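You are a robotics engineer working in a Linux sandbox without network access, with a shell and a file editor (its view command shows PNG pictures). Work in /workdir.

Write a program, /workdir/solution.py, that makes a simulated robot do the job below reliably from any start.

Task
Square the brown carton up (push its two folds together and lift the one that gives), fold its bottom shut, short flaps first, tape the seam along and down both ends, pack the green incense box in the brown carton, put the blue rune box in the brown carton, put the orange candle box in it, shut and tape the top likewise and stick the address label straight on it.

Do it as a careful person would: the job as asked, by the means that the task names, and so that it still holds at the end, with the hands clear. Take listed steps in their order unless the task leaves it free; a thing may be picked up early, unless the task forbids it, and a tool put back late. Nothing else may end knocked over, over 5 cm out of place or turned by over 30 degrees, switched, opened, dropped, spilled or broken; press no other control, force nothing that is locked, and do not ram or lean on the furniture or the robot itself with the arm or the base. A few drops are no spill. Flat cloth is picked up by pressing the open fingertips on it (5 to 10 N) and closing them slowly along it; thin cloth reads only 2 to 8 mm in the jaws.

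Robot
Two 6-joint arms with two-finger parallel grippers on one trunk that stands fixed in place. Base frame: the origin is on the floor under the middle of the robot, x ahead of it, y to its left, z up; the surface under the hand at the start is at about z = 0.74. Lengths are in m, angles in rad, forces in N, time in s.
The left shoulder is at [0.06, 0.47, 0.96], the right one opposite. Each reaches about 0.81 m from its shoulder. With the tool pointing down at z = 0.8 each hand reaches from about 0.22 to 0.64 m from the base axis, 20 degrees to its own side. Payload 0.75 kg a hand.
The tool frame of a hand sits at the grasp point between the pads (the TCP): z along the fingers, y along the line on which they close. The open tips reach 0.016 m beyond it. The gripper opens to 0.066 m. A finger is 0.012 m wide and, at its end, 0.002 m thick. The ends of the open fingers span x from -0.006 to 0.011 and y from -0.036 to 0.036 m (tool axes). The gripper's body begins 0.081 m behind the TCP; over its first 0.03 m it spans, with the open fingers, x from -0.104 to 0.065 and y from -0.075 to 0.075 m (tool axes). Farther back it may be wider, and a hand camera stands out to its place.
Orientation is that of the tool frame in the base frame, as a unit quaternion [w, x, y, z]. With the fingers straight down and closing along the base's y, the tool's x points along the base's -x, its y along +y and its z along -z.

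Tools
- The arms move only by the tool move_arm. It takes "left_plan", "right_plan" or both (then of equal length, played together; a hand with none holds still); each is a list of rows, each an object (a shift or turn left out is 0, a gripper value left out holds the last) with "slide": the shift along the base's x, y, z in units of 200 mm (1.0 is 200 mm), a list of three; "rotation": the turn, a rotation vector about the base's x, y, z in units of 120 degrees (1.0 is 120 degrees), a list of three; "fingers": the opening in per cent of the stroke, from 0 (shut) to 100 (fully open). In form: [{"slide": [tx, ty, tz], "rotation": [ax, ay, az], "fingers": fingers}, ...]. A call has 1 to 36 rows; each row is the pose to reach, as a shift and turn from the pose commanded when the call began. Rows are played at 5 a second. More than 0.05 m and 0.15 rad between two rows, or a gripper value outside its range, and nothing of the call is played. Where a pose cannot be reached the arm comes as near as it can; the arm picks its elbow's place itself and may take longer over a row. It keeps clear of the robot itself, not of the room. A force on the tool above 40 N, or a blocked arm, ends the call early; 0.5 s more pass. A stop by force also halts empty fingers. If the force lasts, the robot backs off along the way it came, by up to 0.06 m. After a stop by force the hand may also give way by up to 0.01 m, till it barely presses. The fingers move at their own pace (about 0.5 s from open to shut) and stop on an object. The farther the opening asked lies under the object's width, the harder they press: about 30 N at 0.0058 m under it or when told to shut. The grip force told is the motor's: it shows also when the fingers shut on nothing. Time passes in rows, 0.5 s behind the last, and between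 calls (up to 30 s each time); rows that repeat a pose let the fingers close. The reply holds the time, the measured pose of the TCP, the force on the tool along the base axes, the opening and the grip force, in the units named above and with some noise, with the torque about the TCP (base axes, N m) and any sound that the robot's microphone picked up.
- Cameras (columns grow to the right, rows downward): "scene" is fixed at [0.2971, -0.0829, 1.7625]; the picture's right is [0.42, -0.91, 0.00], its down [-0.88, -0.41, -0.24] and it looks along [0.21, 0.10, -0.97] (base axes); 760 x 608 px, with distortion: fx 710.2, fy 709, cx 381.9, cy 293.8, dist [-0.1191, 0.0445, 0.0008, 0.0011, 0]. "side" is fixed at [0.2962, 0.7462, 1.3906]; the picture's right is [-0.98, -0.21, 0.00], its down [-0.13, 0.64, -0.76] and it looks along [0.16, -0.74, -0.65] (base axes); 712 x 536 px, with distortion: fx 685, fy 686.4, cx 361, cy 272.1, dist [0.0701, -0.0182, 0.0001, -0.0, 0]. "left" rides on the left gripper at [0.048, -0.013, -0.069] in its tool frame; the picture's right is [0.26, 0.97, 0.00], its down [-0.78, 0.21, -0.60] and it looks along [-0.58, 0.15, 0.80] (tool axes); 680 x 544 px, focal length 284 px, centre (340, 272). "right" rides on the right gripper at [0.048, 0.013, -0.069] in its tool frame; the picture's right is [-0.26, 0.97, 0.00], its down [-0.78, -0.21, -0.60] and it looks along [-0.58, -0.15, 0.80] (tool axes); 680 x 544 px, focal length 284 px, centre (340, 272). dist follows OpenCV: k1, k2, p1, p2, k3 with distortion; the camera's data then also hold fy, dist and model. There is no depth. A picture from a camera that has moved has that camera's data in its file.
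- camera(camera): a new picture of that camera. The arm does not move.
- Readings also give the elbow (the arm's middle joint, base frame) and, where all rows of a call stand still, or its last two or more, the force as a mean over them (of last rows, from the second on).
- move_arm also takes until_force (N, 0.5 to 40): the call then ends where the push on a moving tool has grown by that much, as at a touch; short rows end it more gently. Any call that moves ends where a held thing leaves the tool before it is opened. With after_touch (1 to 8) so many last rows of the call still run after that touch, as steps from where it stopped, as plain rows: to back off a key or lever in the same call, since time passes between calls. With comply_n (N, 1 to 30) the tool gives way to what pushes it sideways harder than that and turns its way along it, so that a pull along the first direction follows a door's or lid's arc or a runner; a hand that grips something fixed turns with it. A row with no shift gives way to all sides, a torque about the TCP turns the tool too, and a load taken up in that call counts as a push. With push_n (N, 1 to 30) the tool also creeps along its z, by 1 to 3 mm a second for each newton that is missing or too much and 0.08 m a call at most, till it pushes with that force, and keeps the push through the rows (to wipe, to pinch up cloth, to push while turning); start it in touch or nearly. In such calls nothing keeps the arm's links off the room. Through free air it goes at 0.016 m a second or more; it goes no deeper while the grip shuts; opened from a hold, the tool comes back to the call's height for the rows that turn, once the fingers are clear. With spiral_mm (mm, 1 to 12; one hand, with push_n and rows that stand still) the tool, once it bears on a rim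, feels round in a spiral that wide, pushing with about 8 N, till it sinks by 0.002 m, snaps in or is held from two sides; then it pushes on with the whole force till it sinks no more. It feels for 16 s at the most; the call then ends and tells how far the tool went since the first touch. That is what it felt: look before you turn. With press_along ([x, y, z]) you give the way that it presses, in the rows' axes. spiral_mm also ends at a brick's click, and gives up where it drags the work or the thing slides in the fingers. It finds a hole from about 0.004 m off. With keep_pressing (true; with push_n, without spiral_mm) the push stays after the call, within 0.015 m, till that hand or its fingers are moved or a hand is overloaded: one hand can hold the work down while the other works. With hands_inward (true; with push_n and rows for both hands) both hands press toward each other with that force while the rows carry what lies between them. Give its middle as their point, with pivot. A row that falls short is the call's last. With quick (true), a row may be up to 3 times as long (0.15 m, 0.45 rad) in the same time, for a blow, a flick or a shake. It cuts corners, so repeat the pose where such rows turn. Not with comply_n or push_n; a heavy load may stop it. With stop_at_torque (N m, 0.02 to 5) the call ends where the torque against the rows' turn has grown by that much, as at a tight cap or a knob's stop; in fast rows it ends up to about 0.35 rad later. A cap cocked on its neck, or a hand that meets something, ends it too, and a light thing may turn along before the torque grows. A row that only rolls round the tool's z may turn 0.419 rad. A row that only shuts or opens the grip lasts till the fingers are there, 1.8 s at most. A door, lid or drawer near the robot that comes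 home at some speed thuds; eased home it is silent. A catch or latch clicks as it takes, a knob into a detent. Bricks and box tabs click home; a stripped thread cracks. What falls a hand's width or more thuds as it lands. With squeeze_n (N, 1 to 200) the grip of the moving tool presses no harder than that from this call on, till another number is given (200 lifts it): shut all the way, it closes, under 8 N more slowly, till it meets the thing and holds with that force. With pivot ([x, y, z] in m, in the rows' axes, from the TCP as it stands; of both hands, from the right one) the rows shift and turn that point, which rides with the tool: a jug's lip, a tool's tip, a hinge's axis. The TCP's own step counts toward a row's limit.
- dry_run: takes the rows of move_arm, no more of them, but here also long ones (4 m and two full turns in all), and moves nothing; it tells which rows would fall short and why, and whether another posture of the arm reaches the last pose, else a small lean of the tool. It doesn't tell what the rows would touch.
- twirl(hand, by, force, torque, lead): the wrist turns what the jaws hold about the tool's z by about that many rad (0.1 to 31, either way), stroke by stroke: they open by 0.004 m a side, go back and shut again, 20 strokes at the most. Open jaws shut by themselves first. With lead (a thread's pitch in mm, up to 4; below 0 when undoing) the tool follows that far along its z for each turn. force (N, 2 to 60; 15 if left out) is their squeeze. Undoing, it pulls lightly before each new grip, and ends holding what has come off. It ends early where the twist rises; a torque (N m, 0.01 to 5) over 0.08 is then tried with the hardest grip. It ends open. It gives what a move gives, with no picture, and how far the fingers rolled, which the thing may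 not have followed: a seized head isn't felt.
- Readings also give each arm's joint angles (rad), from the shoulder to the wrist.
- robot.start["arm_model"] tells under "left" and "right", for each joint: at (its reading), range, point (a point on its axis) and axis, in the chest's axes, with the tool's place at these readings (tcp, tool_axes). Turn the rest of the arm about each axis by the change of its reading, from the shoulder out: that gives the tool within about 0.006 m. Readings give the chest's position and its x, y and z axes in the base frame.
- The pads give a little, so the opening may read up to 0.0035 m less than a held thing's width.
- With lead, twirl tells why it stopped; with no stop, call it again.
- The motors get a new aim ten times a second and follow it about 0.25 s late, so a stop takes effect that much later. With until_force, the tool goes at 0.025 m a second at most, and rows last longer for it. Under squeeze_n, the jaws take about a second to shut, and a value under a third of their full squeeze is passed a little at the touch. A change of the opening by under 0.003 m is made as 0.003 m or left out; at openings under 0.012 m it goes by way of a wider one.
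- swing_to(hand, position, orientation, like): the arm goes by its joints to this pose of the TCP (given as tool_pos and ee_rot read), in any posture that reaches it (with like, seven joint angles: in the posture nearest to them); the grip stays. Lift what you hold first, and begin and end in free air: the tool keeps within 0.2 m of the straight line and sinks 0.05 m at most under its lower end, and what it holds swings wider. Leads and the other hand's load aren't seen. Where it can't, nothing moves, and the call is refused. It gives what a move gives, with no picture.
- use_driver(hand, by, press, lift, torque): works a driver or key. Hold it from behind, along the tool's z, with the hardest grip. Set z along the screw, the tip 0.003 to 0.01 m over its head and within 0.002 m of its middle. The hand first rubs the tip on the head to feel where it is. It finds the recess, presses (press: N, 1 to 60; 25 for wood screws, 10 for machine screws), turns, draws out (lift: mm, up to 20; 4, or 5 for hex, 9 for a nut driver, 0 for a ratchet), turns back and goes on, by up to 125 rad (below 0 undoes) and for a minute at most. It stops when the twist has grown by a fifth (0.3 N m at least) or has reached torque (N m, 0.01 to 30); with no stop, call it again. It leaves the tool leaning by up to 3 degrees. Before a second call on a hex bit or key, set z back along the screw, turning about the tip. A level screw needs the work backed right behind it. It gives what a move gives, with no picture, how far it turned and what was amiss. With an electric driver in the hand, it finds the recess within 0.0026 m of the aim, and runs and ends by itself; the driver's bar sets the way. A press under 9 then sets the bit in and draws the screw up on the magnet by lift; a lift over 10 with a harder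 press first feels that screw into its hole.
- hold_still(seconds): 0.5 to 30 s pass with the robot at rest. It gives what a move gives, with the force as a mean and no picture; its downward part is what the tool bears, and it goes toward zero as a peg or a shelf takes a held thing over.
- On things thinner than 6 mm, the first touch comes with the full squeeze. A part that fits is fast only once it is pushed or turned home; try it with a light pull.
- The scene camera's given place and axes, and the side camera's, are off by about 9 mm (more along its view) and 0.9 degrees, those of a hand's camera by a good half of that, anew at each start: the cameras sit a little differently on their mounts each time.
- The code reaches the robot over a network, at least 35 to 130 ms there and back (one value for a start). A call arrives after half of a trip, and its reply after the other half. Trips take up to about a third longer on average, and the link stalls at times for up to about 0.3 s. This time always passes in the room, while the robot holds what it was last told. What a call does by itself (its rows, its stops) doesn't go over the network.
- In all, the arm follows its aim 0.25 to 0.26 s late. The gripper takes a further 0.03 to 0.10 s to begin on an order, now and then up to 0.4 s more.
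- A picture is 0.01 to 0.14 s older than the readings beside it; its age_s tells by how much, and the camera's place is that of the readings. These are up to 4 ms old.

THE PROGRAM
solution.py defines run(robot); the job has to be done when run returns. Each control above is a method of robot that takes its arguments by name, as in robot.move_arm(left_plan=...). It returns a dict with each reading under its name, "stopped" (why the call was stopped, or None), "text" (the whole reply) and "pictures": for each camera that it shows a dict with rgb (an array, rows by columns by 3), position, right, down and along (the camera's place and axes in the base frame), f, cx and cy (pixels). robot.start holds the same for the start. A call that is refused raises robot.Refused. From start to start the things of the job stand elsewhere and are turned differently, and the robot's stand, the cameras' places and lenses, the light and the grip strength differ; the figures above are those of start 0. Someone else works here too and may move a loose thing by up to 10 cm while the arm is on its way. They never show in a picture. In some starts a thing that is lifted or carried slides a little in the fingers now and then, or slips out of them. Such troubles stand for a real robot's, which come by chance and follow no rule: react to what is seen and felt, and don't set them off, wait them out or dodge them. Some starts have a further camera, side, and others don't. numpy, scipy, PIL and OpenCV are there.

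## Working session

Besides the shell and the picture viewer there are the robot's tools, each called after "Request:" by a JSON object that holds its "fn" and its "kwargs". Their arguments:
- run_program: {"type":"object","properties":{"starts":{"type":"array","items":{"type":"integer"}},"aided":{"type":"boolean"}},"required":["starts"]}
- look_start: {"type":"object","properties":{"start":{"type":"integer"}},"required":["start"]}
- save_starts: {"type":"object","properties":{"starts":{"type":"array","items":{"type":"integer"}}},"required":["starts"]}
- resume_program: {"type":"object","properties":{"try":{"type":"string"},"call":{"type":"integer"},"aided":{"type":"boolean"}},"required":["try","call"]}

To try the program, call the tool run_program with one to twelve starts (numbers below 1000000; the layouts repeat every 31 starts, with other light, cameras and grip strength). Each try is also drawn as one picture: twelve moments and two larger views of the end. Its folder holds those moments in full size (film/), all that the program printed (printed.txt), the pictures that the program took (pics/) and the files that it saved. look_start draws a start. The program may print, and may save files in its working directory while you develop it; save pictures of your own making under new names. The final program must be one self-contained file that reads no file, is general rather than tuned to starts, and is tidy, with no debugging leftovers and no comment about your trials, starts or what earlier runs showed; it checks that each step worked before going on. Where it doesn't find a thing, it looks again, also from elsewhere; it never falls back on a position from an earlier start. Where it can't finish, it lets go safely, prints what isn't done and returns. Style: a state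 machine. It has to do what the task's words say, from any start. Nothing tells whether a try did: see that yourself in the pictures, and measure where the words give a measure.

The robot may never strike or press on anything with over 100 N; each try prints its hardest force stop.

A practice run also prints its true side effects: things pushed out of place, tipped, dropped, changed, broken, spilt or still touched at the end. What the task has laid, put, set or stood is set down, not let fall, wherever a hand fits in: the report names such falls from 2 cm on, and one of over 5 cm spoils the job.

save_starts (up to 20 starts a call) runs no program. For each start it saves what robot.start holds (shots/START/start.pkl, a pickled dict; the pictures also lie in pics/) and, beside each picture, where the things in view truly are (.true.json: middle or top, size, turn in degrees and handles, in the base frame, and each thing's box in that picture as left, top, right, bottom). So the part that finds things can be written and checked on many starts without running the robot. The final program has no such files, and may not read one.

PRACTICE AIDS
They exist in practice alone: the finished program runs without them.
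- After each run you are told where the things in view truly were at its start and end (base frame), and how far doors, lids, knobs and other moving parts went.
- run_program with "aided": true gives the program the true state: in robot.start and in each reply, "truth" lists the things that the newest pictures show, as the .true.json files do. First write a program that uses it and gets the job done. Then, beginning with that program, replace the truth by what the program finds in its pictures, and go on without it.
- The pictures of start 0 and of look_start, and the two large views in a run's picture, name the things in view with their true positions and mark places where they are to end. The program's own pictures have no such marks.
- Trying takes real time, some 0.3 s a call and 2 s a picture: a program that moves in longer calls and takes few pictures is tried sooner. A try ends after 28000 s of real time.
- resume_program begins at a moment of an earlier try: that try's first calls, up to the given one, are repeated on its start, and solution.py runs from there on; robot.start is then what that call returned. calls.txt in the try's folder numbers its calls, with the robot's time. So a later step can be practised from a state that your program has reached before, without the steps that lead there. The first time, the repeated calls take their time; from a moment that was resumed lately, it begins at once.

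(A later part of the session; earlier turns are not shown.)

```bash
cd /workdir; cat p/d_motion.py p/e_plan.py
```

```text
# ------------------------------------------------------------------ motion

class Arm(Limb):
    """One soft arm: where it is, where it is meant to be, and the command that takes it there."""

    def __init__(self, hand, side):
        super().__init__(side)
        self.hand, self.told = hand, Limb(side)                                         # as the robot believes it to be
        self.offsets = Guess(np.zeros(6), np.radians([0.8, 0.5, 0.5, 2.5, 1.6, 2.2]))   # true angles less readings
        self.camera = Camera(hand, self)
        self.read = self.goal = self.asked = self.sent = None
        self.rub = np.zeros(6)          # the side on which each joint's friction bears
        self.trim = np.zeros(6)         # what feedback has added to the command
        self.force = np.zeros(3)        # with which it is pushing
        self.width = 0.0
        self.thing = self.grasp = self.held = self.load = None
        self.carry(None)

    def carry(self, thing, grasp=Pose()):
        """Note what the hand holds, if anything, and that thing's pose in the tool frame."""
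        self.thing, self.grasp = thing, grasp
        self.held = thing and np.vstack([part.placed(grasp).balls() for part in thing.parts])
        self.load = (thing.weight * Z, grasp @ thing.balance) if thing else (np.zeros(3), TIP)

    def take(self, reply):
        q = np.delete(np.array(reply[self.hand + "_joint angles"], float), 2)
        tool, J = self.told.jacobian(q)
        self.read = q + np.linalg.pinv(J[:3], 0.05) @ (np.array(reply[self.hand + "_tool_pos"]) - tool.p)
        self.width = reply[self.hand + "_gripper_width"]

    def restart(self, reply):
        """The robot has put its command where the arm stands."""
        self.sent = Pose(reply[self.hand + "_tool_pos"], from_quat(reply[self.hand + "_ee_rot"]))
        self.goal, self.asked, self.rub, self.trim, self.force = self.q, self.read, np.zeros(6), np.zeros(6), np.zeros(3)

    @property
    def q(self):
        return self.read + self.offsets.value

    @property
    def pose(self):
        return self.fk(self.q)

    @property
    def aim(self):
        return self.fk(self.goal)

    def balls(self, postures=None, opening=None):
        postures = self.q[None] if postures is None else postures
        return self.cover(postures, self.width if opening is None else opening, self.held)

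    def command(self, q, step=None):
        """The posture to ask for so that the arm goes to posture q, bearing its load and pushing as the step says."""
        self.rub = np.clip(self.rub + (q - self.goal) / 0.002, -1, 1)
        self.goal, self.force = q, step.force if step else np.zeros(3)
        sag, friction = self.sag_and_friction(q)
        lead = sag + friction * self.rub + self.trim
        tool, J = self.jacobian(q)
        for force, point in (self.load, (self.force, step.at if step else TIP)):
            lead = lead + J.T @ np.r_[force, np.cross(tool.R @ point, force)] / STIFFNESS
        return np.clip(q - self.offsets.value + lead, LIMITS[:, 0] + 0.003, LIMITS[:, 1] - 0.003)


class Step:
    """A pose on a tool path, with the force to push with at a point of the tool."""

    def __init__(self, pose, force=(0, 0, 0), at=TIP):
        self.pose, self.force, self.at = pose, np.array(force, float), at

    def moved(self, shift):
        return Step(self.pose.moved(shift))

    def backed(self, distance):
        return Step(self.pose.backed(distance))

    def toward(self, other, t):
        return Step(self.pose.toward(other.pose, t), self.force + (other.force - self.force) * t, other.at)

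    def rows_to(self, other, pace):
        shift, turn = self.pose.gap(other.pose)
        return math.ceil(max(1, shift / pace, turn / min(0.14, pace * 12), norm(other.force - self.force) / 2.6) - 0.05)


def touch(frame, point, axes, at=TIP, force=(0, 0, 0)):
    """The step that puts a point of the tool on a point of a frame; axes and force are given in that frame too."""
    return Step(frame @ Pose(point - axes @ at, axes), frame.R @ force, at)


def filled(steps, parts):
    """The steps after the first, each reached in its number of parts."""
    return [start.toward(end, (i + 1) / n) if i + 1 < n else end
            for start, end, n in zip(steps, steps[1:], parts) for i in range(n)]


def rows_between(arm, start, end):
    """Into how many rows a move between two postures has to be cut."""
    n = max(1, math.ceil(np.abs(end - start).max() / 0.14))
    while True:
        tool = arm.fk(np.linspace(start, end, n + 1))
        shift = np.linalg.norm(np.diff(tool.p, axis=0), axis=1).max()
        turn = np.arccos(np.clip(((tool.R[1:] * tool.R[:-1]).sum(axis=(1, 2)) - 1) / 2, -1, 1)).max()
        worst = max(shift / 0.044, turn / 0.135)
        if worst <= 1:
            return n
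        n = max(n + 1, math.ceil(n * worst))


class Body:
    """Both arms and the cameras, in true (calibrated) coordinates."""

    def __init__(self, robot):
        self.robot = robot
        self.arms = self.left, self.right = Arm("left", 1), Arm("right", -1)
        self.scene = Camera("scene")
        self.heard = []
        for arm in self.arms:
            arm.take(robot.start)
            arm.restart(robot.start)
            View(arm.camera, robot.start["pictures"][arm.hand], self.arms)

    def other(self, arm):
        return self.left if arm is self.right else self.right

    def call(self, name, **arguments):
        try:
            reply = getattr(self.robot, name)(**arguments)
        except self.robot.Refused as refusal:
            raise Trouble(f"{name} was refused: {refusal}") from None
        if "left_tool_pos" in reply:
            for arm in self.arms:
                arm.take(reply)
        if reply.get("heard"):
            self.heard.append(str(reply["heard"]))
        return reply

    def picture(self, camera):
        return View(camera, self.call("camera", camera=camera.name)["pictures"][camera.name], self.arms)

    def check(self, reply, arms):
        fault = reply["stopped"] or next((key for key in reply if "out of reach" in key), None)
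        if fault:
            for arm in arms:
                arm.restart(reply)
            raise Trouble(fault)

    def swing(self, arm, q):
        """Go to a posture by the joints; this also fixes what the command is."""
        asked = arm.command(q)
        pose = arm.told.fk(asked)
        reply = self.call("swing_to", hand=arm.hand, position=pose.p.tolist(), orientation=to_quat(pose.R),
                          like=np.insert(asked, 2, 0).tolist())
        arm.asked, arm.sent = asked, pose
        self.check(reply, [arm])

    def play(self, plans, opening=None, **options):
        """Play lists of (posture, step), one for each arm, together."""
        rows = {arm: [] for arm in plans}
        for i in range(max(len(plan) for plan in plans.values())):
            asked = {arm: arm.command(*plan[min(i, len(plan) - 1)]) for arm, plan in plans.items()}
            parts = max(rows_between(arm, arm.asked, asked[arm]) for arm in plans)
            for arm in plans:
                rows[arm] += [arm.told.fk(q) for q in np.linspace(arm.asked, asked[arm], parts + 1)[1:]]
                arm.asked = asked[arm]
        fingers = {} if opening is None else {"fingers": float(np.clip(opening / STROKE * 100, 0, 100))}
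        for first in range(0, len(rows[next(iter(plans))]), 36):
            arguments = dict(options)
            for arm in plans:
                base, part = arm.sent, rows[arm][first:first + 36]
                arguments[arm.hand + "_plan"] = [{"slide": ((pose.p - base.p) / 0.2).tolist(), **fingers,
                                                  "rotation": (lg(pose.R @ base.R.T) / rad(120)).tolist()} for pose in part]
                arm.sent = part[-1]
            self.check(self.call("move_arm", **arguments), plans)

    def follow(self, paths, pace=0.025, opening=None):
        """Go straight from step to step at so many metres a row; the arms' lists are equally long and run together."""
        paths = {arm: [Step(arm.aim, arm.force)] + steps for arm, steps in paths.items()}
        parts = np.max([[a.rows_to(b, pace) for a, b in zip(steps, steps[1:])] for steps in paths.values()], axis=0)
        plans = {}
        for arm, steps in paths.items():
            steps = filled(steps, parts)
            postures = arm.ik([step.pose for step in steps], np.sign(arm.goal[4]))
            if ease(np.vstack([arm.goal, postures])) < -0.12:
                raise Trouble(f"the {arm.hand} arm cannot follow its path")
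            plans[arm] = list(zip(postures, steps))
        self.play(plans, opening)

    def pass_through(self, arm, postures, opening=None):
        """Go through postures by the joints. A straight wrist is crossed by swings, as tool paths stick there."""
        fine = [q for a, b in zip([arm.goal] + postures, postures)
                for q in a + (b - a) * ramp(0, 1, 0.13 / max(np.abs(b - a).max(), 1e-6))[:, None]]
        run, crossing = [], abs(arm.goal[4]) < STRAIGHT_WRIST * 0.9
        for q in fine:
            bent = abs(q[4]) > STRAIGHT_WRIST * 0.9
            if bent and not crossing:
                run.append((q, None))
                continue
            if run:
                self.play({arm: run}, opening)
            run, crossing = [], not bent
            if bent or (np.abs(q - arm.goal).max() > 0.6 and abs(q[4]) > 0.06):
                self.swing(arm, q)
        if run or opening is not None:
            self.play({arm: run or [(arm.goal, None)]}, opening)

    def settle(self, *arms, within=0.0012):
        """In free air, take out what is left between aim and reading."""
        for _ in range(3):
            off = [arm for arm in arms
                   if norm(arm.pose @ TIP - arm.aim @ TIP) > within or arm.pose.gap(arm.aim)[1] > 0.012]
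            if not off:
                break
            for arm in off:
                error = arm.goal - arm.q
                matters = np.abs(error) > vec(1, 1, 1.5, 2.5, 2.5, 5) * 1e-3
                turning = matters & (np.sign(error) != np.sign(arm.rub))
                arm.rub = np.where(matters, np.sign(error), arm.rub)
                arm.trim = np.clip(arm.trim + np.where(turning, 0.3, 0.9) * error * matters, -0.06, 0.06)
            self.play({arm: [(arm.goal, None)] for arm in off})

    def feel(self, steps, height, point):
        """Lower hands under their steps till a point of each bears on a level top; tells how far off that reads."""
        for depth, pace in ((0.008, 0.012), (-0.007, 0.003)):
            self.follow({arm: [step.moved(Z * (height + depth - (step.pose @ point)[2]))] for arm, step in steps.items()}, pace)
            if depth > 0:
                self.settle(*steps)
        return {arm: (arm.pose @ point)[2] - height for arm in steps}

    def grip(self, arms, opening):
        self.play({arm: [(arm.goal, None)] * 2 for arm in arms}, opening)


# ------------------------------------------------------------------ planning

ROOMY = 0.04            # clearances count up to this


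def clearance(balls, solids, touchable=(), other=None):
    """For each posture, how far the balls stay from the solids and from other balls. Fingertips may meet the touchable."""
    middles, radii = balls
    room = np.full(middles.shape[:2], ROOMY)
    for solid, first in [(solid, 0) for solid in solids] + [(solid, FINGERTIPS) for solid in touchable]:
        extent = np.abs(solid.pose.R) @ solid.half + ROOMY
        near = (np.abs(middles - solid.pose.p) < extent + radii[:, None]).all(-1)
        near[:, :first] = False
        if near.any():
            room[near] = np.minimum(room[near], solid.distance(middles[near]) - radii[np.nonzero(near)[1]])
    room = room.min(1)
    if other is not None:
        theirs = np.broadcast_to(other[0], (len(middles),) + other[0].shape[1:])
        squares = ((middles ** 2).sum(-1)[..., None] + (theirs ** 2).sum(-1)[:, None]
                   - 2 * middles @ np.swapaxes(theirs, 1, 2))
        room = np.minimum(room, (np.sqrt(np.maximum(squares, 0)) - radii[:, None] - other[1]).min(axis=(1, 2)))
    return room


class Way:
    """A way of doing a tool path: what made it and with which option, its steps and postures, and how well it goes."""

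    def __init__(self, make, option, steps, postures):
        self.make, self.option, self.steps, self.postures = make, option, steps, postures
        self.ease, self.room, self.merit = ease(postures), ROOMY, 0.0

    def anew(self):
        """Its steps for where the things are now known to be."""
        return self.make(*self.option)


def best_way(arm, make, options, room, cost=None, least=0.002, enough=0.015, bends=(1, -1)):
    """Among the tool paths make(*option), the best that the arm can follow with room(postures) to spare; else None.

    Of two that both go with ease, the one of less cost(*option) wins.
    """
    best = None
    for price, option in sorted(((cost(*option) if cost else 0, option) for option in options), key=lambda pair: pair[0]):
        if best and best.merit > 0.19 - price:
            break
        steps = make(*option)
        if any(norm(step.pose @ (-Z * HAND_LENGTH) - arm.shoulder) > UPPER_ARM + FOREARM for step in steps):
            continue
        poses = [step.pose for step in steps[:1] + filled(steps, [3] * len(steps))]
        for bend in bends:
            way = Way(make, option, steps, arm.ik(poses, bend))
            way.merit = min(way.ease, 0.2) - price - 0.004 * np.abs(way.postures[0] - arm.goal).sum()
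            if way.ease > 0 and (best is None or way.merit > best.merit):
                way.room = room(way.postures).min()
                way.merit -= 25 * max(0, enough - way.room)
                if way.room > least and (best is None or way.merit > best.merit):
                    best = way
    return best


def merit(plan, *arguments):
    """How well the way or ways that this plan gives go, up to 1; -1 if there are none."""
    try:
        ways = plan(*arguments)
    except Trouble:
        return -1.0
    ways = [ways] if isinstance(ways, Way) else ways.values()
    return min(min(way.ease / 0.15, way.room / 0.015, 1.0) for way in ways)


def best_of(options, value, cost):
    """The option whose value, which is 1 at most, less its cost is greatest; and that value."""
    best = (-np.inf, None, -1.0)
    for option in sorted(options, key=lambda option: cost(*option)):
        if best[0] > 1 - cost(*option):
            break
        worth = value(*option)
        best = max(best, (worth - cost(*option), option, worth), key=lambda entry: entry[0])
    return best[1:]


def route(arm, goal, solids, other, opening=None, allowed=None):
    """Postures, ending at the goal, between which the joints can turn evenly without meeting anything."""
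    start, random = arm.goal, np.random.default_rng(0)
    opening = max(arm.width, opening or 0)

    def room(postures):
        return clearance(arm.balls(postures, opening), solids, (), other)

    ends = np.array([start, goal])
    tight = room(ends)
    tight = np.minimum(tight * 0.7, tight - 0.002)

    def free(a, b):
        postures = np.linspace(a, b, 2 + int((np.abs(b - a) * (14, 14, 11, 5, 6, 3)).sum() * 2))
        need = (tight + 0.03 * np.abs(postures[:, None] - ends).sum(-1)).min(1)
        return (allowed is None or allowed(postures)) and (room(postures) > np.minimum(need, 0.02)).all()

    if free(start, goal):
        return [goal]
    reached = [[start], [goal]]
    for attempt in range(400):
        for end, near, far in ((0, *reached), (1, *reached[::-1])):
            wild = min(1.0, 0.15 + attempt / 120)
            via = (ends[end] + (ends[1 - end] - ends[end]) * random.uniform(0, 0.5) * random.integers(0, 2, 6)
                   - vec(0, 0.6, 0, 0, 0, 0) * random.uniform(0.1, 1) + random.normal(0, wild, 6) * (0.3, 0.2, 0.4, 1, 0.7, 1))
            via = np.clip(via, RANGE[:, 0], RANGE[:, 1])
            if not free(ends[end], via):
                continue
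            near.append(via)
            for partner in [far[0]] + sorted(far[1:], key=lambda q: np.abs(q - via).sum())[:2]:
                if free(via, partner):
                    return ([via, partner] if end == 0 else [partner, via]) + [goal]
    raise Trouble(f"no free way for the {arm.hand} arm")
```

```bash
cd /workdir; cat p/f_cell.py
```

```text
# ------------------------------------------------------------------ the workplace

REST = vec(1.1, -0.45, 2.2, 0, 1.1, 0)
STUDIES = ((-10, 30, 0), (-20, 0, 0), (-50, 0, 0), (-50, 10, 90), (-50, 30, 0), (-50, 10, -90), (-80, 35, 0), (-90, 0, 0))
SURE = 0.6              # from this agreement on a thing counts as seen


def around(*axes):
    """All combinations of these values; the first of each axis is the one liked best."""
    return list(itertools.product(*axes))


def strays(best, weights):
    """A cost for options that grows with their distance from the best one."""
    return lambda *option: float(np.abs(np.subtract(option, best)) @ weights)


class Cell(Body):
    """The robot among its things: it finds them, keeps track of them and moves between them."""

    def __init__(self, robot):
        super().__init__(robot)
        self.carton, self.gun, self.feeder, self.leaflet = Carton(), make_gun(), make_feeder(), make_leaflet()
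        self.boxes = [make_box(name) for name in BOXES]
        self.trays = [make_tray("order board", 0.19, 0.26), make_tray("tape gun board", 0.27, 0.34)]
        self.things = []                # those that stand at a known place
        self.edge = 0.2                 # of the table, towards the robot

    # -------------------------------------------------------------- getting about

    @property
    def table(self):
        return Solid((self.edge + 0.5, 0, TABLE - 0.05), (1, 3, 0.1))

    def surroundings(self, *but):
        """What must not be touched, but for the table."""
        room = [Solid((-0.12, 0, 0.73), (0.6, 1.6, 0.2)), Solid((self.edge + 0.7, 0, 1.2), (0.2, 3, 1))]
        return room + solids_of([thing for thing in self.things if thing not in but])

    def obstacles(self, *but):
        return [self.table] + self.surroundings(*but)

    def travel(self, arm, posture, opening=None, allowed=None):
        postures = route(arm, posture, self.obstacles(), self.other(arm).balls(), opening, allowed)
        self.pass_through(arm, postures, opening)

    def rest(self, *arms):
        for arm in arms or self.arms:
            if np.abs(arm.goal - REST).max() > 0.01:
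                self.travel(arm, REST)

    def room(self, arm, opening=0.0, touching=(), moving=(), other=None):
        """The clearance of postures, where fingertips may meet the table and some things, and others move along."""
        solids, touchable = self.surroundings(*touching, *moving), [self.table] + solids_of(touching)
        return lambda postures: clearance(arm.balls(postures, opening), solids, touchable, other)

    def plan(self, arm, make, options, cost=None, least=0.002, enough=0.015, bends=(1, -1), **around_it):
        way = best_way(arm, make, options, self.room(arm, **around_it), cost, least, enough, bends)
        if way is None:
            raise Trouble(f"the {arm.hand} arm has no way to do this")
        return way

    def plan_both(self, make, options, cost=None, **around_it):
        """Ways for the two arms that run together; make takes the arm first."""
        found, other = {}, None
        for arm in self.arms:
            found[arm] = self.plan(arm, partial(make, arm), options, cost, other=other, **around_it)
            other = arm.balls(found[arm].postures, around_it.get("opening", 0.0))
        return found

    def approach(self, ways, opening):
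        """Take arms to the starts of their ways."""
        for arm, way in ways.items():
            self.travel(arm, way.postures[0], opening)
        self.settle(*ways)

    def come_to(self, thing, ways, opening):
        """Approach a thing, make sure that it is still there and give each arm's steps for where exactly it is."""
        self.approach(ways, opening)
        self.confirm(thing, *(() if thing is self.carton else ways))
        return {arm: way.anew() for arm, way in ways.items()}

    def withdraw(self, arm):
        """Draw the fingers back from whatever they are at, as far as the arm can follow."""
        here, solids = Step(arm.aim), self.obstacles()
        for back, up in ((0.05, 0.04), (0.06, 0), (0.03, 0.02), (0, 0.05)):
            end = here.backed(back).moved(Z * up)
            postures = arm.ik([step.pose for step in filled([here, end], [6])], np.sign(arm.goal[4]))
            room = clearance(arm.balls(postures), solids, (), self.other(arm).balls())
            if ease(np.vstack([arm.goal, postures])) > -0.1 and room[-1] >= min(room[0], 0.01):
                return self.follow({arm: [end]}, 0.01)

    # -------------------------------------------------------------- looking

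    def glance(self, arm, target, distance, heading, lean, roll=0):
        """A picture from a hand's camera with the target just over the fingers, taken from about these angles."""
        ahead = arm.camera.mount @ (Rx(rad(20)) @ Z * distance)

        def pose(turn, tilt, farther):
            axes = aim((heading + turn) * arm.side, lean + tilt, roll * arm.side)
            return [Step(Pose(target - axes @ ahead, axes)).backed(farther)]

        solids, other = self.obstacles(), self.other(arm).balls()
        way = best_way(arm, pose, around((0, -15, 15, -30, 30), (0, 10, -10, 20, 35), (0, 0.05)),
                       lambda postures: clearance(arm.balls(postures, STROKE), solids, (), other),
                       strays((0, 0, 0), (0.004, 0.006, 2)), least=0.02, enough=0.03)
        if way is None or arm.thing:
            return []
        self.travel(arm, way.postures[0], STROKE)
        return [self.picture(arm.camera)]

    def visit(self, arm, point, distance=0.26):
        """A picture of a place from the side of the arm's shoulder."""
        towards = point - arm.shoulder
        return self.glance(arm, point, distance, deg(math.atan2(towards[1], towards[0])) * arm.side, 10)

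    def arm_for(self, thing):
        return self.left if thing.centre[1] > 0 else self.right

    def track(self, thing, views, spread=ROUGHLY, reaches=(12, 6, 3, 2)):
        """Correct a thing's pose from where it is thought to be; tells how well the pictures then agree."""
        thing.put(thing.ground, spread)
        fit([thing], views, self.things, reaches)
        return agreement(thing, views, self.things)

    def search(self, thing, views, near, reach, yaws=None, refine=None):
        """Look for a thing by its colours within reach of a point; tells how well the best find agrees."""
        yaws = ramp(0, thing.symmetry, rad(8)) if yaws is None else yaws
        finds = []
        for score, ground in candidates(thing, views[0], near, reach, yaws, solids_of(self.things, thing), self.edge):
            thing.put(ground)
            share = (refine or self.track)(thing, views)
            finds.append((share + score, share * (score > 0.1), thing.ground, [g.value.copy() for g in thing.guesses()[1:]]))
        _, share, ground, values = max(finds, key=lambda find: find[0])
        thing.put(ground)
        for guess, value in zip(thing.guesses()[1:], values):
            guess.value = value
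        return share

    def find(self, thing, view, near=(0.5, 0), reach=0.7, yaws=None):
        """Find a thing in the scene camera's view, else from the hands, and count it among the known ones."""
        found = self.search(thing, [view], near, reach, yaws) > SURE
        for x, y in around((0.5, 0.35, 0.65), (0.4, -0.45, 0.05, -0.65)):
            if not found and max(abs(x - near[0]), abs(y - near[1])) < reach + 0.2:
                views = self.visit(self.left if y > 0 else self.right, vec(x, y, TABLE), 0.36)
                found = bool(views) and self.search(thing, views, (x, y), 0.2, yaws) > SURE
        if not found:
            raise Trouble(f"the {thing.name} is not to be seen")
        if thing not in self.things:
            self.things.append(thing)

    def spot(self, thing):
        """Make sure where a thing on a tray is, from the scene camera and from a hand."""
        view = self.picture(self.scene)
        if self.track(thing, [view], CLOSELY, (4, 2)) < SURE:
            self.rest()
            self.find(thing, self.picture(self.scene))
        if self.track(thing, self.visit(self.arm_for(thing), thing.centre), CLOSELY, (8, 4, 2)) < SURE:
            raise Trouble(f"the {thing.name} is not where it was")

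    def confirm(self, thing, *arms):
        """A last look before touching a thing: follow it by millimetres, but give up if it has been moved.

        It is taken from these arms' hands, else from the scene camera and both hands.
        """
        before, cameras = thing.ground, [arm.camera for arm in arms or self.arms] + ([] if arms else [self.scene])
        share = self.track(thing, [self.picture(camera) for camera in cameras], CLOSELY, (8, 4, 2))
        if share < SURE * 0.7 or norm(thing.centre - before @ thing.ground.inv() @ thing.centre) > 0.012:
            thing.put(before)
            raise Trouble(f"the {thing.name} is not where it was")

    def orient_flat_carton(self, view):
        """Lying flat it has the same outline either way round; the slots between its flaps tell which it is."""
        carton, depths = self.carton, []
        grounds = [carton.ground, carton.ground @ flat_pose(-WIDTH, 0, math.pi)]
        across = np.array([[(LENGTH / 2 - WIDTH + x, y, TABLE + 0.011) for y in np.r_[-0.115:-0.06:8j, 0.06:0.115:8j]]
                           for x in np.r_[-0.012:0.012:25j]])
        for ground in grounds:
            light = View.sample(view.light, view.project(ground @ across)).mean(1)
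            depths.append(light.min() / np.median(light))
        carton.put(grounds[int(np.argmin(depths))])

    def survey(self):
        """Find everything, and learn from many views of it how the arms and cameras are off."""
        self.things = []
        view = self.picture(self.scene)
        self.edge = table_edge(view)
        if self.search(self.leaflet, [view], (self.edge + 0.47, 0), 0.15, np.radians(np.r_[-36:37:6])) > SURE / 2:
            self.things.append(self.leaflet)
        for thing in self.boxes + [self.feeder, self.gun]:
            self.find(thing, view)
        for tray, thing in zip(self.trays, (self.feeder, self.gun)):
            if self.search(tray, [view], thing.centre, 0.13) > SURE / 2:
                self.things.append(tray)
        self.find(self.carton, view, (0.45, 0), 0.25)
        self.orient_flat_carton(view)

        marks, tours = [self.carton, self.feeder] + self.boxes, []
        for arm in self.arms:
            tour = [v for angles in STUDIES for v in self.glance(arm, self.carton.centre + Y * arm.side * 0.05, 0.29, *angles)]
            tour += [v for thing in marks[1:] + [self.gun] if self.arm_for(thing) is arm for v in self.visit(arm, thing.centre)]
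            tours.append(tour)
            self.rest(arm)
        later = self.picture(self.scene)
        for thing in marks + [self.gun]:
            if agreement(thing, [later], self.things) < agreement(thing, [view], self.things) - 0.25:
                raise Trouble(f"the {thing.name} has been moved")
        self.calibrate([view], tours, marks)

    def calibrate(self, views, tours, marks):
        for tour in tours:
            for count, reaches in ((1, (45, 30, 18, 10, 6)), (2, (15, 8)), (4, (15, 8, 5)), (len(tour), (12, 6))):
                fit(marks, views + tour[:count], self.things, reaches, calibrate=True)
            views = views + tour
        fit([thing for thing in self.things if thing not in marks], views, self.things, (30, 15, 6))
        fit(self.things, views, self.things, (8, 4, 2.5, 2), calibrate=True)
        self.edge = table_edge(views[0])
        if min(np.median([agreement(self.carton, [view], self.things) for view in tour]) for tour in tours) < SURE:
            for guess in {guess for view in views for guess in view.guesses()}:
                guess.value[:] = 0
            raise Trouble("the hands' pictures do not fit together")

    # -------------------------------------------------------------- the carton

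    def scan(self, views, index, values, parts):
        """Set one of the carton's angles to the value at which the edges of these parts show best."""
        form, others, scores = self.carton.form, solids_of(self.things, self.carton), []
        for value in values:
            form.value[index] = value
            outlines = [Outline(view, self.carton, others, parts).match(5) for view in views]
            scores.append(sum(((o.clarity * np.exp(-(o.offset / 6) ** 2) - 0.35) * (0.6 + 0.4 * o.rim)).sum() for o in outlines)
                          - 2 * abs(value - form.expected[index]) / form.spread[index])
        form.value[index] = values[int(np.argmax(scores))]

    def read_carton(self, carton, views):
        """Fit the carton's pose and those of its angles that are in doubt."""
        form = carton.form
        form.value = form.expected.copy()
        self.track(carton, views, ROUGHLY, (24, 14, 8))
        for index in np.flatnonzero(form.spread > 5):
            values = np.arange(-96, 131, 4.0) if index else np.arange(2, 111, 4.0)
            values = values[np.abs(values - form.expected[index]) <= 3 * form.spread[index]]
            self.scan(views, index, values, [3 + index] if index else None)
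        return self.track(carton, views, ROUGHLY, (8, 5, 3, 2))

    def watch(self, **angles):
        """Look at the carton from above and from both sides. The angles are those that may have changed."""
        carton = self.carton
        carton.expect(**angles)
        views = [view for arm in self.arms for view in self.glance(arm, carton.middle.p + Z * 0.03, 0.38, -75, 38)]
        views, before = [self.picture(self.scene)] + views, carton.ground
        share = self.read_carton(carton, views)
        if share < 0.72:
            kept = carton.ground, carton.form.value.copy()
            carton.form.value = carton.form.expected.copy()
            carton.put(before)
            found = self.search(carton, views, carton.centre, 0.16, before.yaw + np.radians(np.r_[-80:81:8]), self.read_carton)
            if found < share:
                carton.put(kept[0])
                carton.form.value = kept[1]
            share = max(share, found)
        carton.expect()
        if share < SURE:
            raise Trouble("the carton is not as expected")
        return views
```

```bash
cd /workdir; cat p/g_carton.py
```

```text
# ------------------------------------------------------------------ handling the carton

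DRIFTS = (0.06, 0.1)            # the carton may be slid this far to the right while it is squared
FLAT_MIDDLE = Pose(-X * WIDTH / 2)


def squaring(arm, ground, slide, level=0.0):
    """One hand's steps to square the flat carton, in stages. The left holds its fold down, the right lifts the other.

    The walls are taken well past square, as they spring back. The level is that of the table for this hand.
    """
    table = ground.moved(Z * (TABLE + level))

    def at(skew, force=0.0, ease_off=0.0):
        swing, rock = rad(min(skew, 88)), rad(max(skew - 88, 0))
        drift = -X * (slide * (1 - math.cos(swing)) + ease_off)
        right = vec(-LENGTH / 2 - WIDTH * math.cos(swing), 0, WIDTH * math.sin(swing))
        left = vec(LENGTH * (math.cos(rock) - 0.5), 0, LENGTH * math.sin(rock))
        push = unit(left - right) * force
        if arm.side < 0:
            lean = np.interp(skew, (100, 135), (18, 30))
            return touch(table, right + drift + Z * (0.0028 + ease_off * 0.3), aim(0, lean), FORE_CORNER, push)
        lean, down = np.interp(skew, (35, 88), (16, 46)), np.interp(skew, (10, 40, 80, 85), (3, 1.5, 1.5, 0))
        return touch(table, left + drift + Z * 0.0125 * math.sin(rad(lean)), aim(180, lean), FORE_CORNER,
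                     -push * (1, 1, min(1, rock * 10)) - Z * down)

    def closing(*skews):
        return [at(skew, np.interp(skew, (2, 3, 6, 7.5, 24, 35, 50, 80, 130, 135), (8, 9, 13.5, 15, 15, 8, 4, 2, 2, 5)))
                for skew in np.r_[skews]]

    out, first, last = ground.R @ X * arm.side, at(2), at(88, 0, 0.012)
    easing = [at(skew, np.interp(skew, (88, 105, 133, 135), (0, 0.5, 0.5, 3)), np.interp(skew, (88, 105), (0.012, 0)))
              for skew in np.r_[135:88:-2]]
    return {"beside": [first.moved(out * 0.01 + Z * 0.035), first.moved(out * 0.009)], "touch": [first],
            "press": closing(2, 3), "break": closing(slice(4, 7), slice(7.5, 25, 1.5), slice(26, 37, 2)),
            "swing": closing(slice(38, 135, 2), 135, 135) + easing,
            "leave": [last, last.moved(out * 0.02 + Z * 0.015), last.moved(out * 0.035 + Z * 0.07)]}


def hinge(name, angle):
    """A flap's frame on the carton's top: x along its crease, y out of its outer face, z to its free edge."""
    turn, half = {"near": (0, WIDTH), "left": (-90, LENGTH), "far": (180, WIDTH), "right": (90, LENGTH)}[name]
    return Pose(R=Rz(rad(turn))) @ Pose((0, (half + BOARD) / 2, HINGE[name] - HEIGHT / 2), Rx(rad(angle)))


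def on_flap(top, name, angle, axes, force=0.0, along=0.0, up=0.058, face=1, at=TIP):
    """The step that presses a fingertip on the outer face (1) or the inner one (-1) of a flap at that angle."""
    flap = hinge(name, angle)
    return touch(top, flap @ vec(along, face * BOARD / 2, up), axes, at, -flap.R[:, 1] * face * force)


def inward(arm):
    """The heading, on the carton, from an arm's side to its middle."""
    return 90 + 90 * arm.side


class CartonWork(Cell):
    """Squaring the carton, turning it about and folding its flaps."""

    def __init__(self, robot):
        super().__init__(robot)
        self.fold_bias = 0.0            # how much higher than usual the right hand takes its fold

    @property
    def footing(self):
        """The pose on the floor under the carton's middle."""
        return flat_pose(*self.carton.middle.p[:2], self.carton.ground.yaw)

    def merit_at(self, ground, plan, *arguments):
        """How well a plan would go with the carton at that place."""
        kept = self.carton.ground
        self.carton.put(ground)
        worth = merit(plan, *arguments)
        self.carton.put(kept)
        return worth

    def station(self, aside=0.0):
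        """Where the carton stands for folding and packing."""
        return flat_pose(max(0.42, self.edge + 0.09), aside, rad(90))

    def depth(self):
        """How far ahead the middle of the lying carton should be."""
        return min(0.465, self.leaflet.ground.p[0] - 0.145) if self.leaflet in self.things else 0.465

    def tilted(self, footing, angle, lift=0.0):
        """The carton's middle when it is rolled about its length by an angle, its lowest edge so far over the table."""
        height = HALF_WIDTH * abs(math.sin(angle)) + self.carton.foot * math.cos(angle)
        return footing @ Pose(Z * (TABLE + height + lift), Rx(angle))

    def rolling(self, start, end, angles, lift):
        """Frames of the carton's middle as it is lifted a little, taken to another footing and angle and set down."""
        middle = [self.tilted(start.toward(end, t), np.interp(t, (0, 1), angles), lift) for t in np.linspace(0, 1, 9)]
        return [self.tilted(start, angles[0])] + middle + [self.tilted(end, angles[1])]

    # -------------------------------------------------------------- flat

    def flat_room(self, grounds):
        """How far the flat carton's outline stays from everything else at these places."""
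        rim = Solid(FLAT_MIDDLE.moved(Z * (TABLE + 0.005)), (LENGTH + WIDTH + BOARD, 2 * ON_FLAPS, 0))
        points = np.vstack([ground @ rim.pose @ rim.edges(0.02)[0] for ground in grounds])
        return min(solid.distance(points).min() for solid in self.surroundings(self.carton))

    def squaring_ways(self, drift):
        def make(arm):
            stages = squaring(arm, self.carton.ground, drift)
            return [step for steps in stages.values() for step in steps[:-1:8] + steps[-1:]]

        return self.plan_both(make, [()], moving=[self.carton])

    def squaring_merit(self, ground, drift):
        """How well the carton can be squared from there, and then stood up."""
        return min(self.merit_at(ground, self.squaring_ways, drift), (self.flat_room([ground]) + 0.008) / 0.015,
                   self.merit_at(ground @ Pose(-X * drift), self.standing_ways), (ground.p[0] - self.edge) / 0.06)

    def berth(self):
        """A better place to square the carton than where it lies, if there is one and it is needed; else None."""
        def place(ahead, aside, turn):
            return flat_pose(self.depth() + ahead, aside, rad(90 + turn))

        ground = self.carton.ground
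        here = max(self.squaring_merit(ground, drift) for drift in DRIFTS) if abs(wrap(ground.yaw - rad(90))) < rad(13) else -1
        if here > 0.6:
            return None
        options = around((0, -0.02, 0.02, -0.04), np.r_[-0.025:0.1:0.012], (0, 8, -8), DRIFTS)
        best, worth = best_of(options, lambda *option: self.squaring_merit(place(*option[:3]), option[3]),
                              strays((0, 0.05, 0, DRIFTS[0]), (4, 1.5, 0.015, 1)))
        return None if here > max(0, worth - 0.3) else place(*best[:3])

    def line_up(self, end):
        """Slide the flat carton to another place under two fingertips."""
        carton = self.carton
        start, finish = carton.ground @ FLAT_MIDDLE, end @ FLAT_MIDDLE

        def slide(ahead, aside):
            return [start.toward(finish, t).moved(vec(ahead, aside, 0) * math.sin(math.pi * t)) for t in np.linspace(0, 1, 9)]

        middles = slide(*max(around((0, -0.025, 0.025, -0.05), (0, -0.025, 0.025)), key=lambda bulge: min(
            self.flat_room([middle @ FLAT_MIDDLE.inv() for middle in slide(*bulge)[2:]]), 0.008) - 0.05 * norm(bulge)))

        def make(arm, heading, lean):
            points = [middle @ vec(arm.side * 0.09, 0, TABLE + 0.012) for middle in middles]
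            steps = [touch(Pose(), point, aim(heading * arm.side, lean), REAR_CORNER,
                           -Z * 7 + (point - before) / max(norm(point - before), 0.002) * 2.5)
                     for before, point in zip(points[:1] + points, points + points[-1:])]
            return [steps[0].moved(Z * 0.03), steps[0].moved(0)] + steps + [steps[-1].moved(0), steps[-1].moved(Z * 0.03)]

        ways = self.plan_both(make, around((-60, -80, -40), (20, 30, 10)), touching=[carton])
        self.approach(ways, 0)
        self.confirm(carton)
        self.follow({arm: way.steps[1:] for arm, way in ways.items()}, 0.008)
        carton.put(end)
        self.watch()

    def square(self):
        """Push the folds together. Taken too low the right one does not give, taken too high the finger slips over it."""
        carton, left, right = self.carton, self.left, self.right
        drift = max(DRIFTS, key=partial(self.squaring_merit, carton.ground))
        self.approach(self.squaring_ways(drift), 0)
        self.confirm(carton)
        beside = {arm: squaring(arm, carton.ground, drift)["beside"][-1] for arm in self.arms}
        levels = self.feel(beside, TABLE, REAR_CORNER)
        levels[right] += self.fold_bias
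        stages = {arm: squaring(arm, carton.ground, drift, levels[arm]) for arm in self.arms}

        def stage(name, pace):
            """Tells how much farther apart than meant the fingertips then are."""
            self.follow({arm: stages[arm][name] for arm in self.arms}, pace)
            return norm(left.pose @ FORE_CORNER - right.pose @ FORE_CORNER) - norm(left.aim @ FORE_CORNER - right.aim @ FORE_CORNER)

        self.follow({arm: stages[arm]["beside"][1:] for arm in self.arms})
        self.settle(right, within=0.0006)
        stage("touch", 0.003)
        gap = stage("press", 0.01)
        log('   press gap', mm([gap]), st(left), st(right))
        if gap > -0.012:
            gap = stage("break", 0.01)
        log('   break gap', mm([gap]), st(left), st(right))
        if abs(gap) > 0.012:
            self.fold_bias += math.copysign(0.0013, gap)
            if gap > 0:
                self.follow({arm: [Step(step.pose, step.force * 0.6, step.at).moved(0) for step in stages[arm]["break"][::-4]]
                             for arm in self.arms}, 0.01)
            self.follow({arm: stages[arm]["beside"][:1] for arm in self.arms}, 0.01)
            raise Trouble("the carton has stayed flat")
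        stage("swing", 0.01)
        stage("leave", 0.01)
        carton.put(carton.ground @ Pose(-X * (drift + 0.005)))
        self.watch(skew=(80, 30))

    # -------------------------------------------------------------- turning

    def standing_ways(self):
        def make(arm, lean, across):
            frames = self.rolling(self.footing, self.station(), (-math.pi / 2, 0), 0.01)
            name, splay = arm.hand, np.interp(range(len(frames)), (1, 5), (0, -22))
            steps = [Step(frame @ Pose(Z * HEIGHT / 2) @ hinge(name, angle) @ Pose(R=Rz(rad(90 * arm.side)))
                          @ Pose((0, across, 0.055), aim(90, lean, 180)), Z * 0.4) for frame, angle in zip(frames, splay)]
            return [steps[0].backed(0.046)] + steps + [steps[-1].backed(0.045)]

        return self.plan_both(make, around((25, 15, 35, 45), (-0.015, 0, 0.015)), strays((25, -0.015), (0.004, 1)),
                              moving=[self.carton], opening=0.04)

    def stand(self):
        """Take the lying carton by the short flaps of its open end and stand it with that end up."""
        carton = self.carton
        paths = self.come_to(carton, self.standing_ways(), 0.04)
        self.follow({arm: steps[1:2] for arm, steps in paths.items()}, 0.015)
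        self.grip(self.arms, 0)
        if min(arm.width for arm in self.arms) < 0.001:
            raise Trouble("a hand has missed its flap")
        self.follow({arm: steps[2:-2] for arm, steps in paths.items()}, 0.012)
        carton.stand()
        carton.put(self.station())
        carton.expect(skew=(90, 0))
        self.settle(*self.arms)
        self.follow({arm: steps[-2:-1] for arm, steps in paths.items()}, 0.003)
        self.grip(self.arms, STROKE)
        self.follow({arm: steps[-1:] for arm, steps in paths.items()})
        self.watch(skew=(89, 4), left=(-5, 12), right=(-5, 12), near=(0, 4), far=(0, 4))

    def clamping_ways(self, frames, options, cost, across, force):
        """Ways to carry the carton's middle through frames(), clamped by its end walls between the open fingertips.

        An option says how far the wrist is towards the near side, how far the fingers slant to the wall and how high they are.
        """
        def make(arm, azimuth, slant, height):
            axes, middles = Rx(-rad(azimuth)) @ aim(inward(arm), 90 - slant), frames()
            point = vec(arm.side * HALF_LENGTH, across, min(height, 0.038 - 0.0345 * abs(math.sin(rad(azimuth)))))
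            steps = [touch(frame, point, axes, FORE_CORNER, -X * arm.side * force) for frame in middles]
            first, last = middles[0].R @ X * arm.side, middles[-1].R @ X * arm.side
            return [steps[0].moved(first * 0.016), steps[0].moved(0)] + steps + [steps[-1].moved(0), steps[-1].moved(last * 0.016)]

        return self.plan_both(make, options, cost, moving=[self.carton], opening=STROKE)

    def clamp(self, ways):
        paths = self.come_to(self.carton, ways, STROKE)
        self.follow({arm: steps[1:3] for arm, steps in paths.items()}, 0.006)
        self.follow({arm: steps[3:] for arm, steps in paths.items()}, 0.008)

    def turning_ways(self, end):
        return self.clamping_ways(lambda: self.rolling(self.footing, end, (0, 0), 0.005),
                                  around((0, 25, 50, 75, 90, -25), (42, 30, 15, 50), (0, 0.03)),
                                  strays((25, 25, 0), (0.0004, 0.002, 1)), 0, 8)

    def turn(self, end):
        """Turn and shift the standing carton on the table."""
        self.clamp(self.turning_ways(end))
        self.carton.put(end)
        self.watch()

    def place_for(self, plan, options, place, cost):
        """None if the plan goes well where the carton stands, else the best place to turn it to first."""
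        def value(*option):
            worth = self.merit_at(place(*option), plan)
            return min(worth, merit(self.turning_ways, place(*option)) + 0.3) if worth > 0 else worth

        here = merit(plan)
        if here > 0.6:
            return None
        best, worth = best_of(options, value, cost)
        return None if here > max(0, worth - 0.3) else place(*best)

    def tipping_ways(self, end):
        return self.clamping_ways(lambda: self.rolling(self.footing, end, (0, math.pi / 2), 0.012),
                                  around((50, 65, 35, 80, 20), (12, 15, 8), (0.01,)), strays((50, 12, 0), (0.002, 0.005, 0)), 0.03, 7)

    def tipping_end(self):
        """The best place to lay the carton down from where it stands."""
        def place(ahead, aside):
            return flat_pose(self.depth() + ahead, aside, rad(90))

        best, _ = best_of(around((0, -0.02), (0, -0.025, 0.025, -0.05, 0.05, -0.075)),
                              lambda *option: merit(self.tipping_ways, place(*option)), strays(0, (8, 2)))
        return place(*best)

    def tipping_place(self):
        def plan():
            if abs(wrap(self.carton.ground.yaw - rad(90))) > rad(15):
                raise Trouble("the carton is turned the wrong way for tipping")
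            return self.tipping_ways(self.tipping_end())

        return self.place_for(plan, around((0, -0.03, 0.03, -0.06)), self.station, strays(0, [2]))

    def tip_over(self):
        """Lay the carton down with its taped end away from the robot."""
        carton, end = self.carton, self.tipping_end()
        self.clamp(self.tipping_ways(end))
        carton.bottom_shut = True
        carton.lay()
        carton.put(end)
        self.watch(**{name: (0, 6) for name in carton.FLAPS})

    # -------------------------------------------------------------- flaps

    def sweep(self, make, options, cost=None):
        """Work on the flaps with the closed fingertips of both hands."""
        paths = self.come_to(self.carton, self.plan_both(make, options, cost, moving=[self.carton]), 0)
        self.follow({arm: steps[1:] for arm, steps in paths.items()}, 0.01)

    def spread(self, names):
        """Bend two flaps, one for each hand, so far outwards that they stay out of the way."""
        carton = self.carton

        def make(arm, turn, lean):
            name = names[self.arms.index(arm)]
            start, axes = carton.flap(name), aim(inward(arm) + turn * arm.side, lean)
            steps = [on_flap(carton.top, name, angle, axes, np.interp(start - angle, (-4, 6, 62), (0, 1.5, 3.5)), face=-1)
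                     for angle in np.linspace(start + 22, -90, 10)]
            steps += [on_flap(carton.top, name, angle, axes, face=-1) for angle in (-75, -55, -35)]
            return [steps[0].moved(Z * 0.04)] + steps + [steps[-1].moved(Z * 0.05)]

        leans = (40, 30, 50) if "near" in names else (5, 15, 0)
        self.sweep(make, around((0, 20, -20, 40), leans), strays((0, leans[0]), (0.002, 0.004)))
        self.watch(**{name: (-43, 15) for name in names})

    def fold_short_flaps(self):
        """Press both short flaps in, well past level, as they spring back.

        A carton without a bottom shears if the fingers slide on its flaps, so there they begin nearly level, pads first.
        """
        carton = self.carton

        def make(arm, turn, flattest):
            def at(angle, force=0.0):
                lean = np.interp(angle, (5, 45, 80, 105, 130), (flattest, 45, 45, 38, 26))
                corner = FORE_CORNER + (REAR_CORNER - FORE_CORNER) * np.interp(angle, (30, 60), (0, 1))
                return on_flap(carton.top, arm.hand, angle, aim(inward(arm) + turn * arm.side, lean), force, up=0.055, at=corner)

            start = carton.flap(arm.hand)
            steps = [at(angle, np.interp(angle - start, (0, 10, 45), (0, 2.5, 7))) for angle in np.linspace(start - 18, 124, 14)]
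            return steps + [at(angle) for angle in (120, 100, 80, 60)] + [at(60).moved(Z * 0.04)]

        self.sweep(make, around((0, 15, -15, 30), (45,) if carton.bottom_shut else (78,)), strays(0, (0.004, 0)))
        self.watch(left=(73, 25), right=(73, 25))

    def fold_long_flaps(self):
        """Bring the near flap over the short ones while the left hand holds these down, then press both well in."""
        carton, left, right = self.carton, self.left, self.right
        begun = carton.flap("near")

        def pinch(angle, lean, down=0.0):
            flap = carton.top @ hinge("near", angle)
            pose = flap @ Pose((-0.085, 0, 0.05), aim(0, lean))
            return Step(pose, -Z * down, pose.inv() @ flap @ (-X * 0.06))

        def pinching(lean):
            return ([pinch(begun, lean).backed(0.055)] + [pinch(angle, lean) for angle in (begun, 0, 35, 65, 38)]
                    + [pinch(38, lean).backed(0.06)])

        def holding(turn, tilt):
            def at(x, y, z, lean, force=0.0):
                step = touch(carton.top, vec(x, y, z), Rx(-rad(tilt)) @ aim(180 + turn, lean, 90), TIP + Y * 0.0345)
                return Step(step.pose, -Z * force)

            return [at(-0.055, -0.008, 0.085, 28), at(-0.055, -0.008, 0.03, 25), at(-0.053, -0.008, -0.01, 22, 2),
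                    at(-0.051, -0.016, 0.03, 22), at(-0.03, -0.022, 0.07, 24), at(0.02, -0.03, 0.13, 30)]

        def pressing(name, start, heading, lean):
            along = -0.025 if name == "near" else -0.02
            steps = [on_flap(carton.top, name, angle, aim(heading, lean), np.interp(angle - start, (-5, 5, 90), (0, 1, 4)), along)
                     for angle in np.linspace(start - 22, 106, 11)]
            return steps + [on_flap(carton.top, name, angle, aim(heading, lean), 0, along) for angle in (100, 75, 50, 28)]

        pin = self.plan(right, pinching, around((60, 50, 70, 40)), strays(60, [0.004]), moving=[carton], opening=0.04)
        hold = self.plan(left, holding, around((0, 6, 12), (0, 4, 8)), strays(0, (0.005, 0.006)), moving=[carton], opening=STROKE)
        self.approach({right: pin}, 0.04)
        self.approach({left: hold}, STROKE)
        self.confirm(carton)
        lean, holds = pin.option[0], holding(*hold.option)
        self.follow({right: [pinch(begun, lean)]}, 0.015)
        self.grip([right], 0)
        if right.width < 0.001:
            raise Trouble("the right hand has missed the near flap")
        self.follow({right: [pinch(angle, lean, 4) for angle in ramp(begun, min(begun, 0) * 0.2, 12)]})
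        self.follow({left: holds[1:2]})
        self.settle(left)
        self.follow({left: holds[2:3]}, 0.007)
        self.follow({right: [pinch(angle, lean, 5) for angle in ramp(0, 50, 6)]})
        self.follow({left: holds[3:]}, 0.012)
        self.follow({right: [pinch(angle, lean, 5) for angle in (55, 60, 65)]})
        carton.expect(near=(65, 0), left=(85, 0), right=(85, 0))

        far = self.plan(left, partial(pressing, "far", carton.flap("far")), around((175, 190, 160), (48, 38, 58)),
                        strays((175, 48), (0.003, 0.004)), moving=[carton], other=right.balls())
        self.approach({left: far}, 0)
        self.follow({left: far.steps[1:11]}, 0.007)
        self.follow({right: [pinch(angle, lean, 2) for angle in (55, 45, 38)]})
        self.grip([right], 0.02)
        self.follow({right: [pinch(38, lean).backed(0.07)]})
        carton.expect(near=(38, 0), far=(100, 0))

        near = self.plan(right, partial(pressing, "near", 35), around((-25, -10, -40), (50, 40, 60)),
                         strays((-25, 50), (0.003, 0.004)), moving=[carton], other=left.balls())
        self.travel(right, near.postures[0], 0)
        self.follow({right: near.steps[1:11]}, 0.007)
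        self.follow({left: far.steps[11:], right: near.steps[11:]}, 0.008)
        self.watch(near=(50, 20), far=(50, 20), left=(78, 0), right=(78, 0))
```

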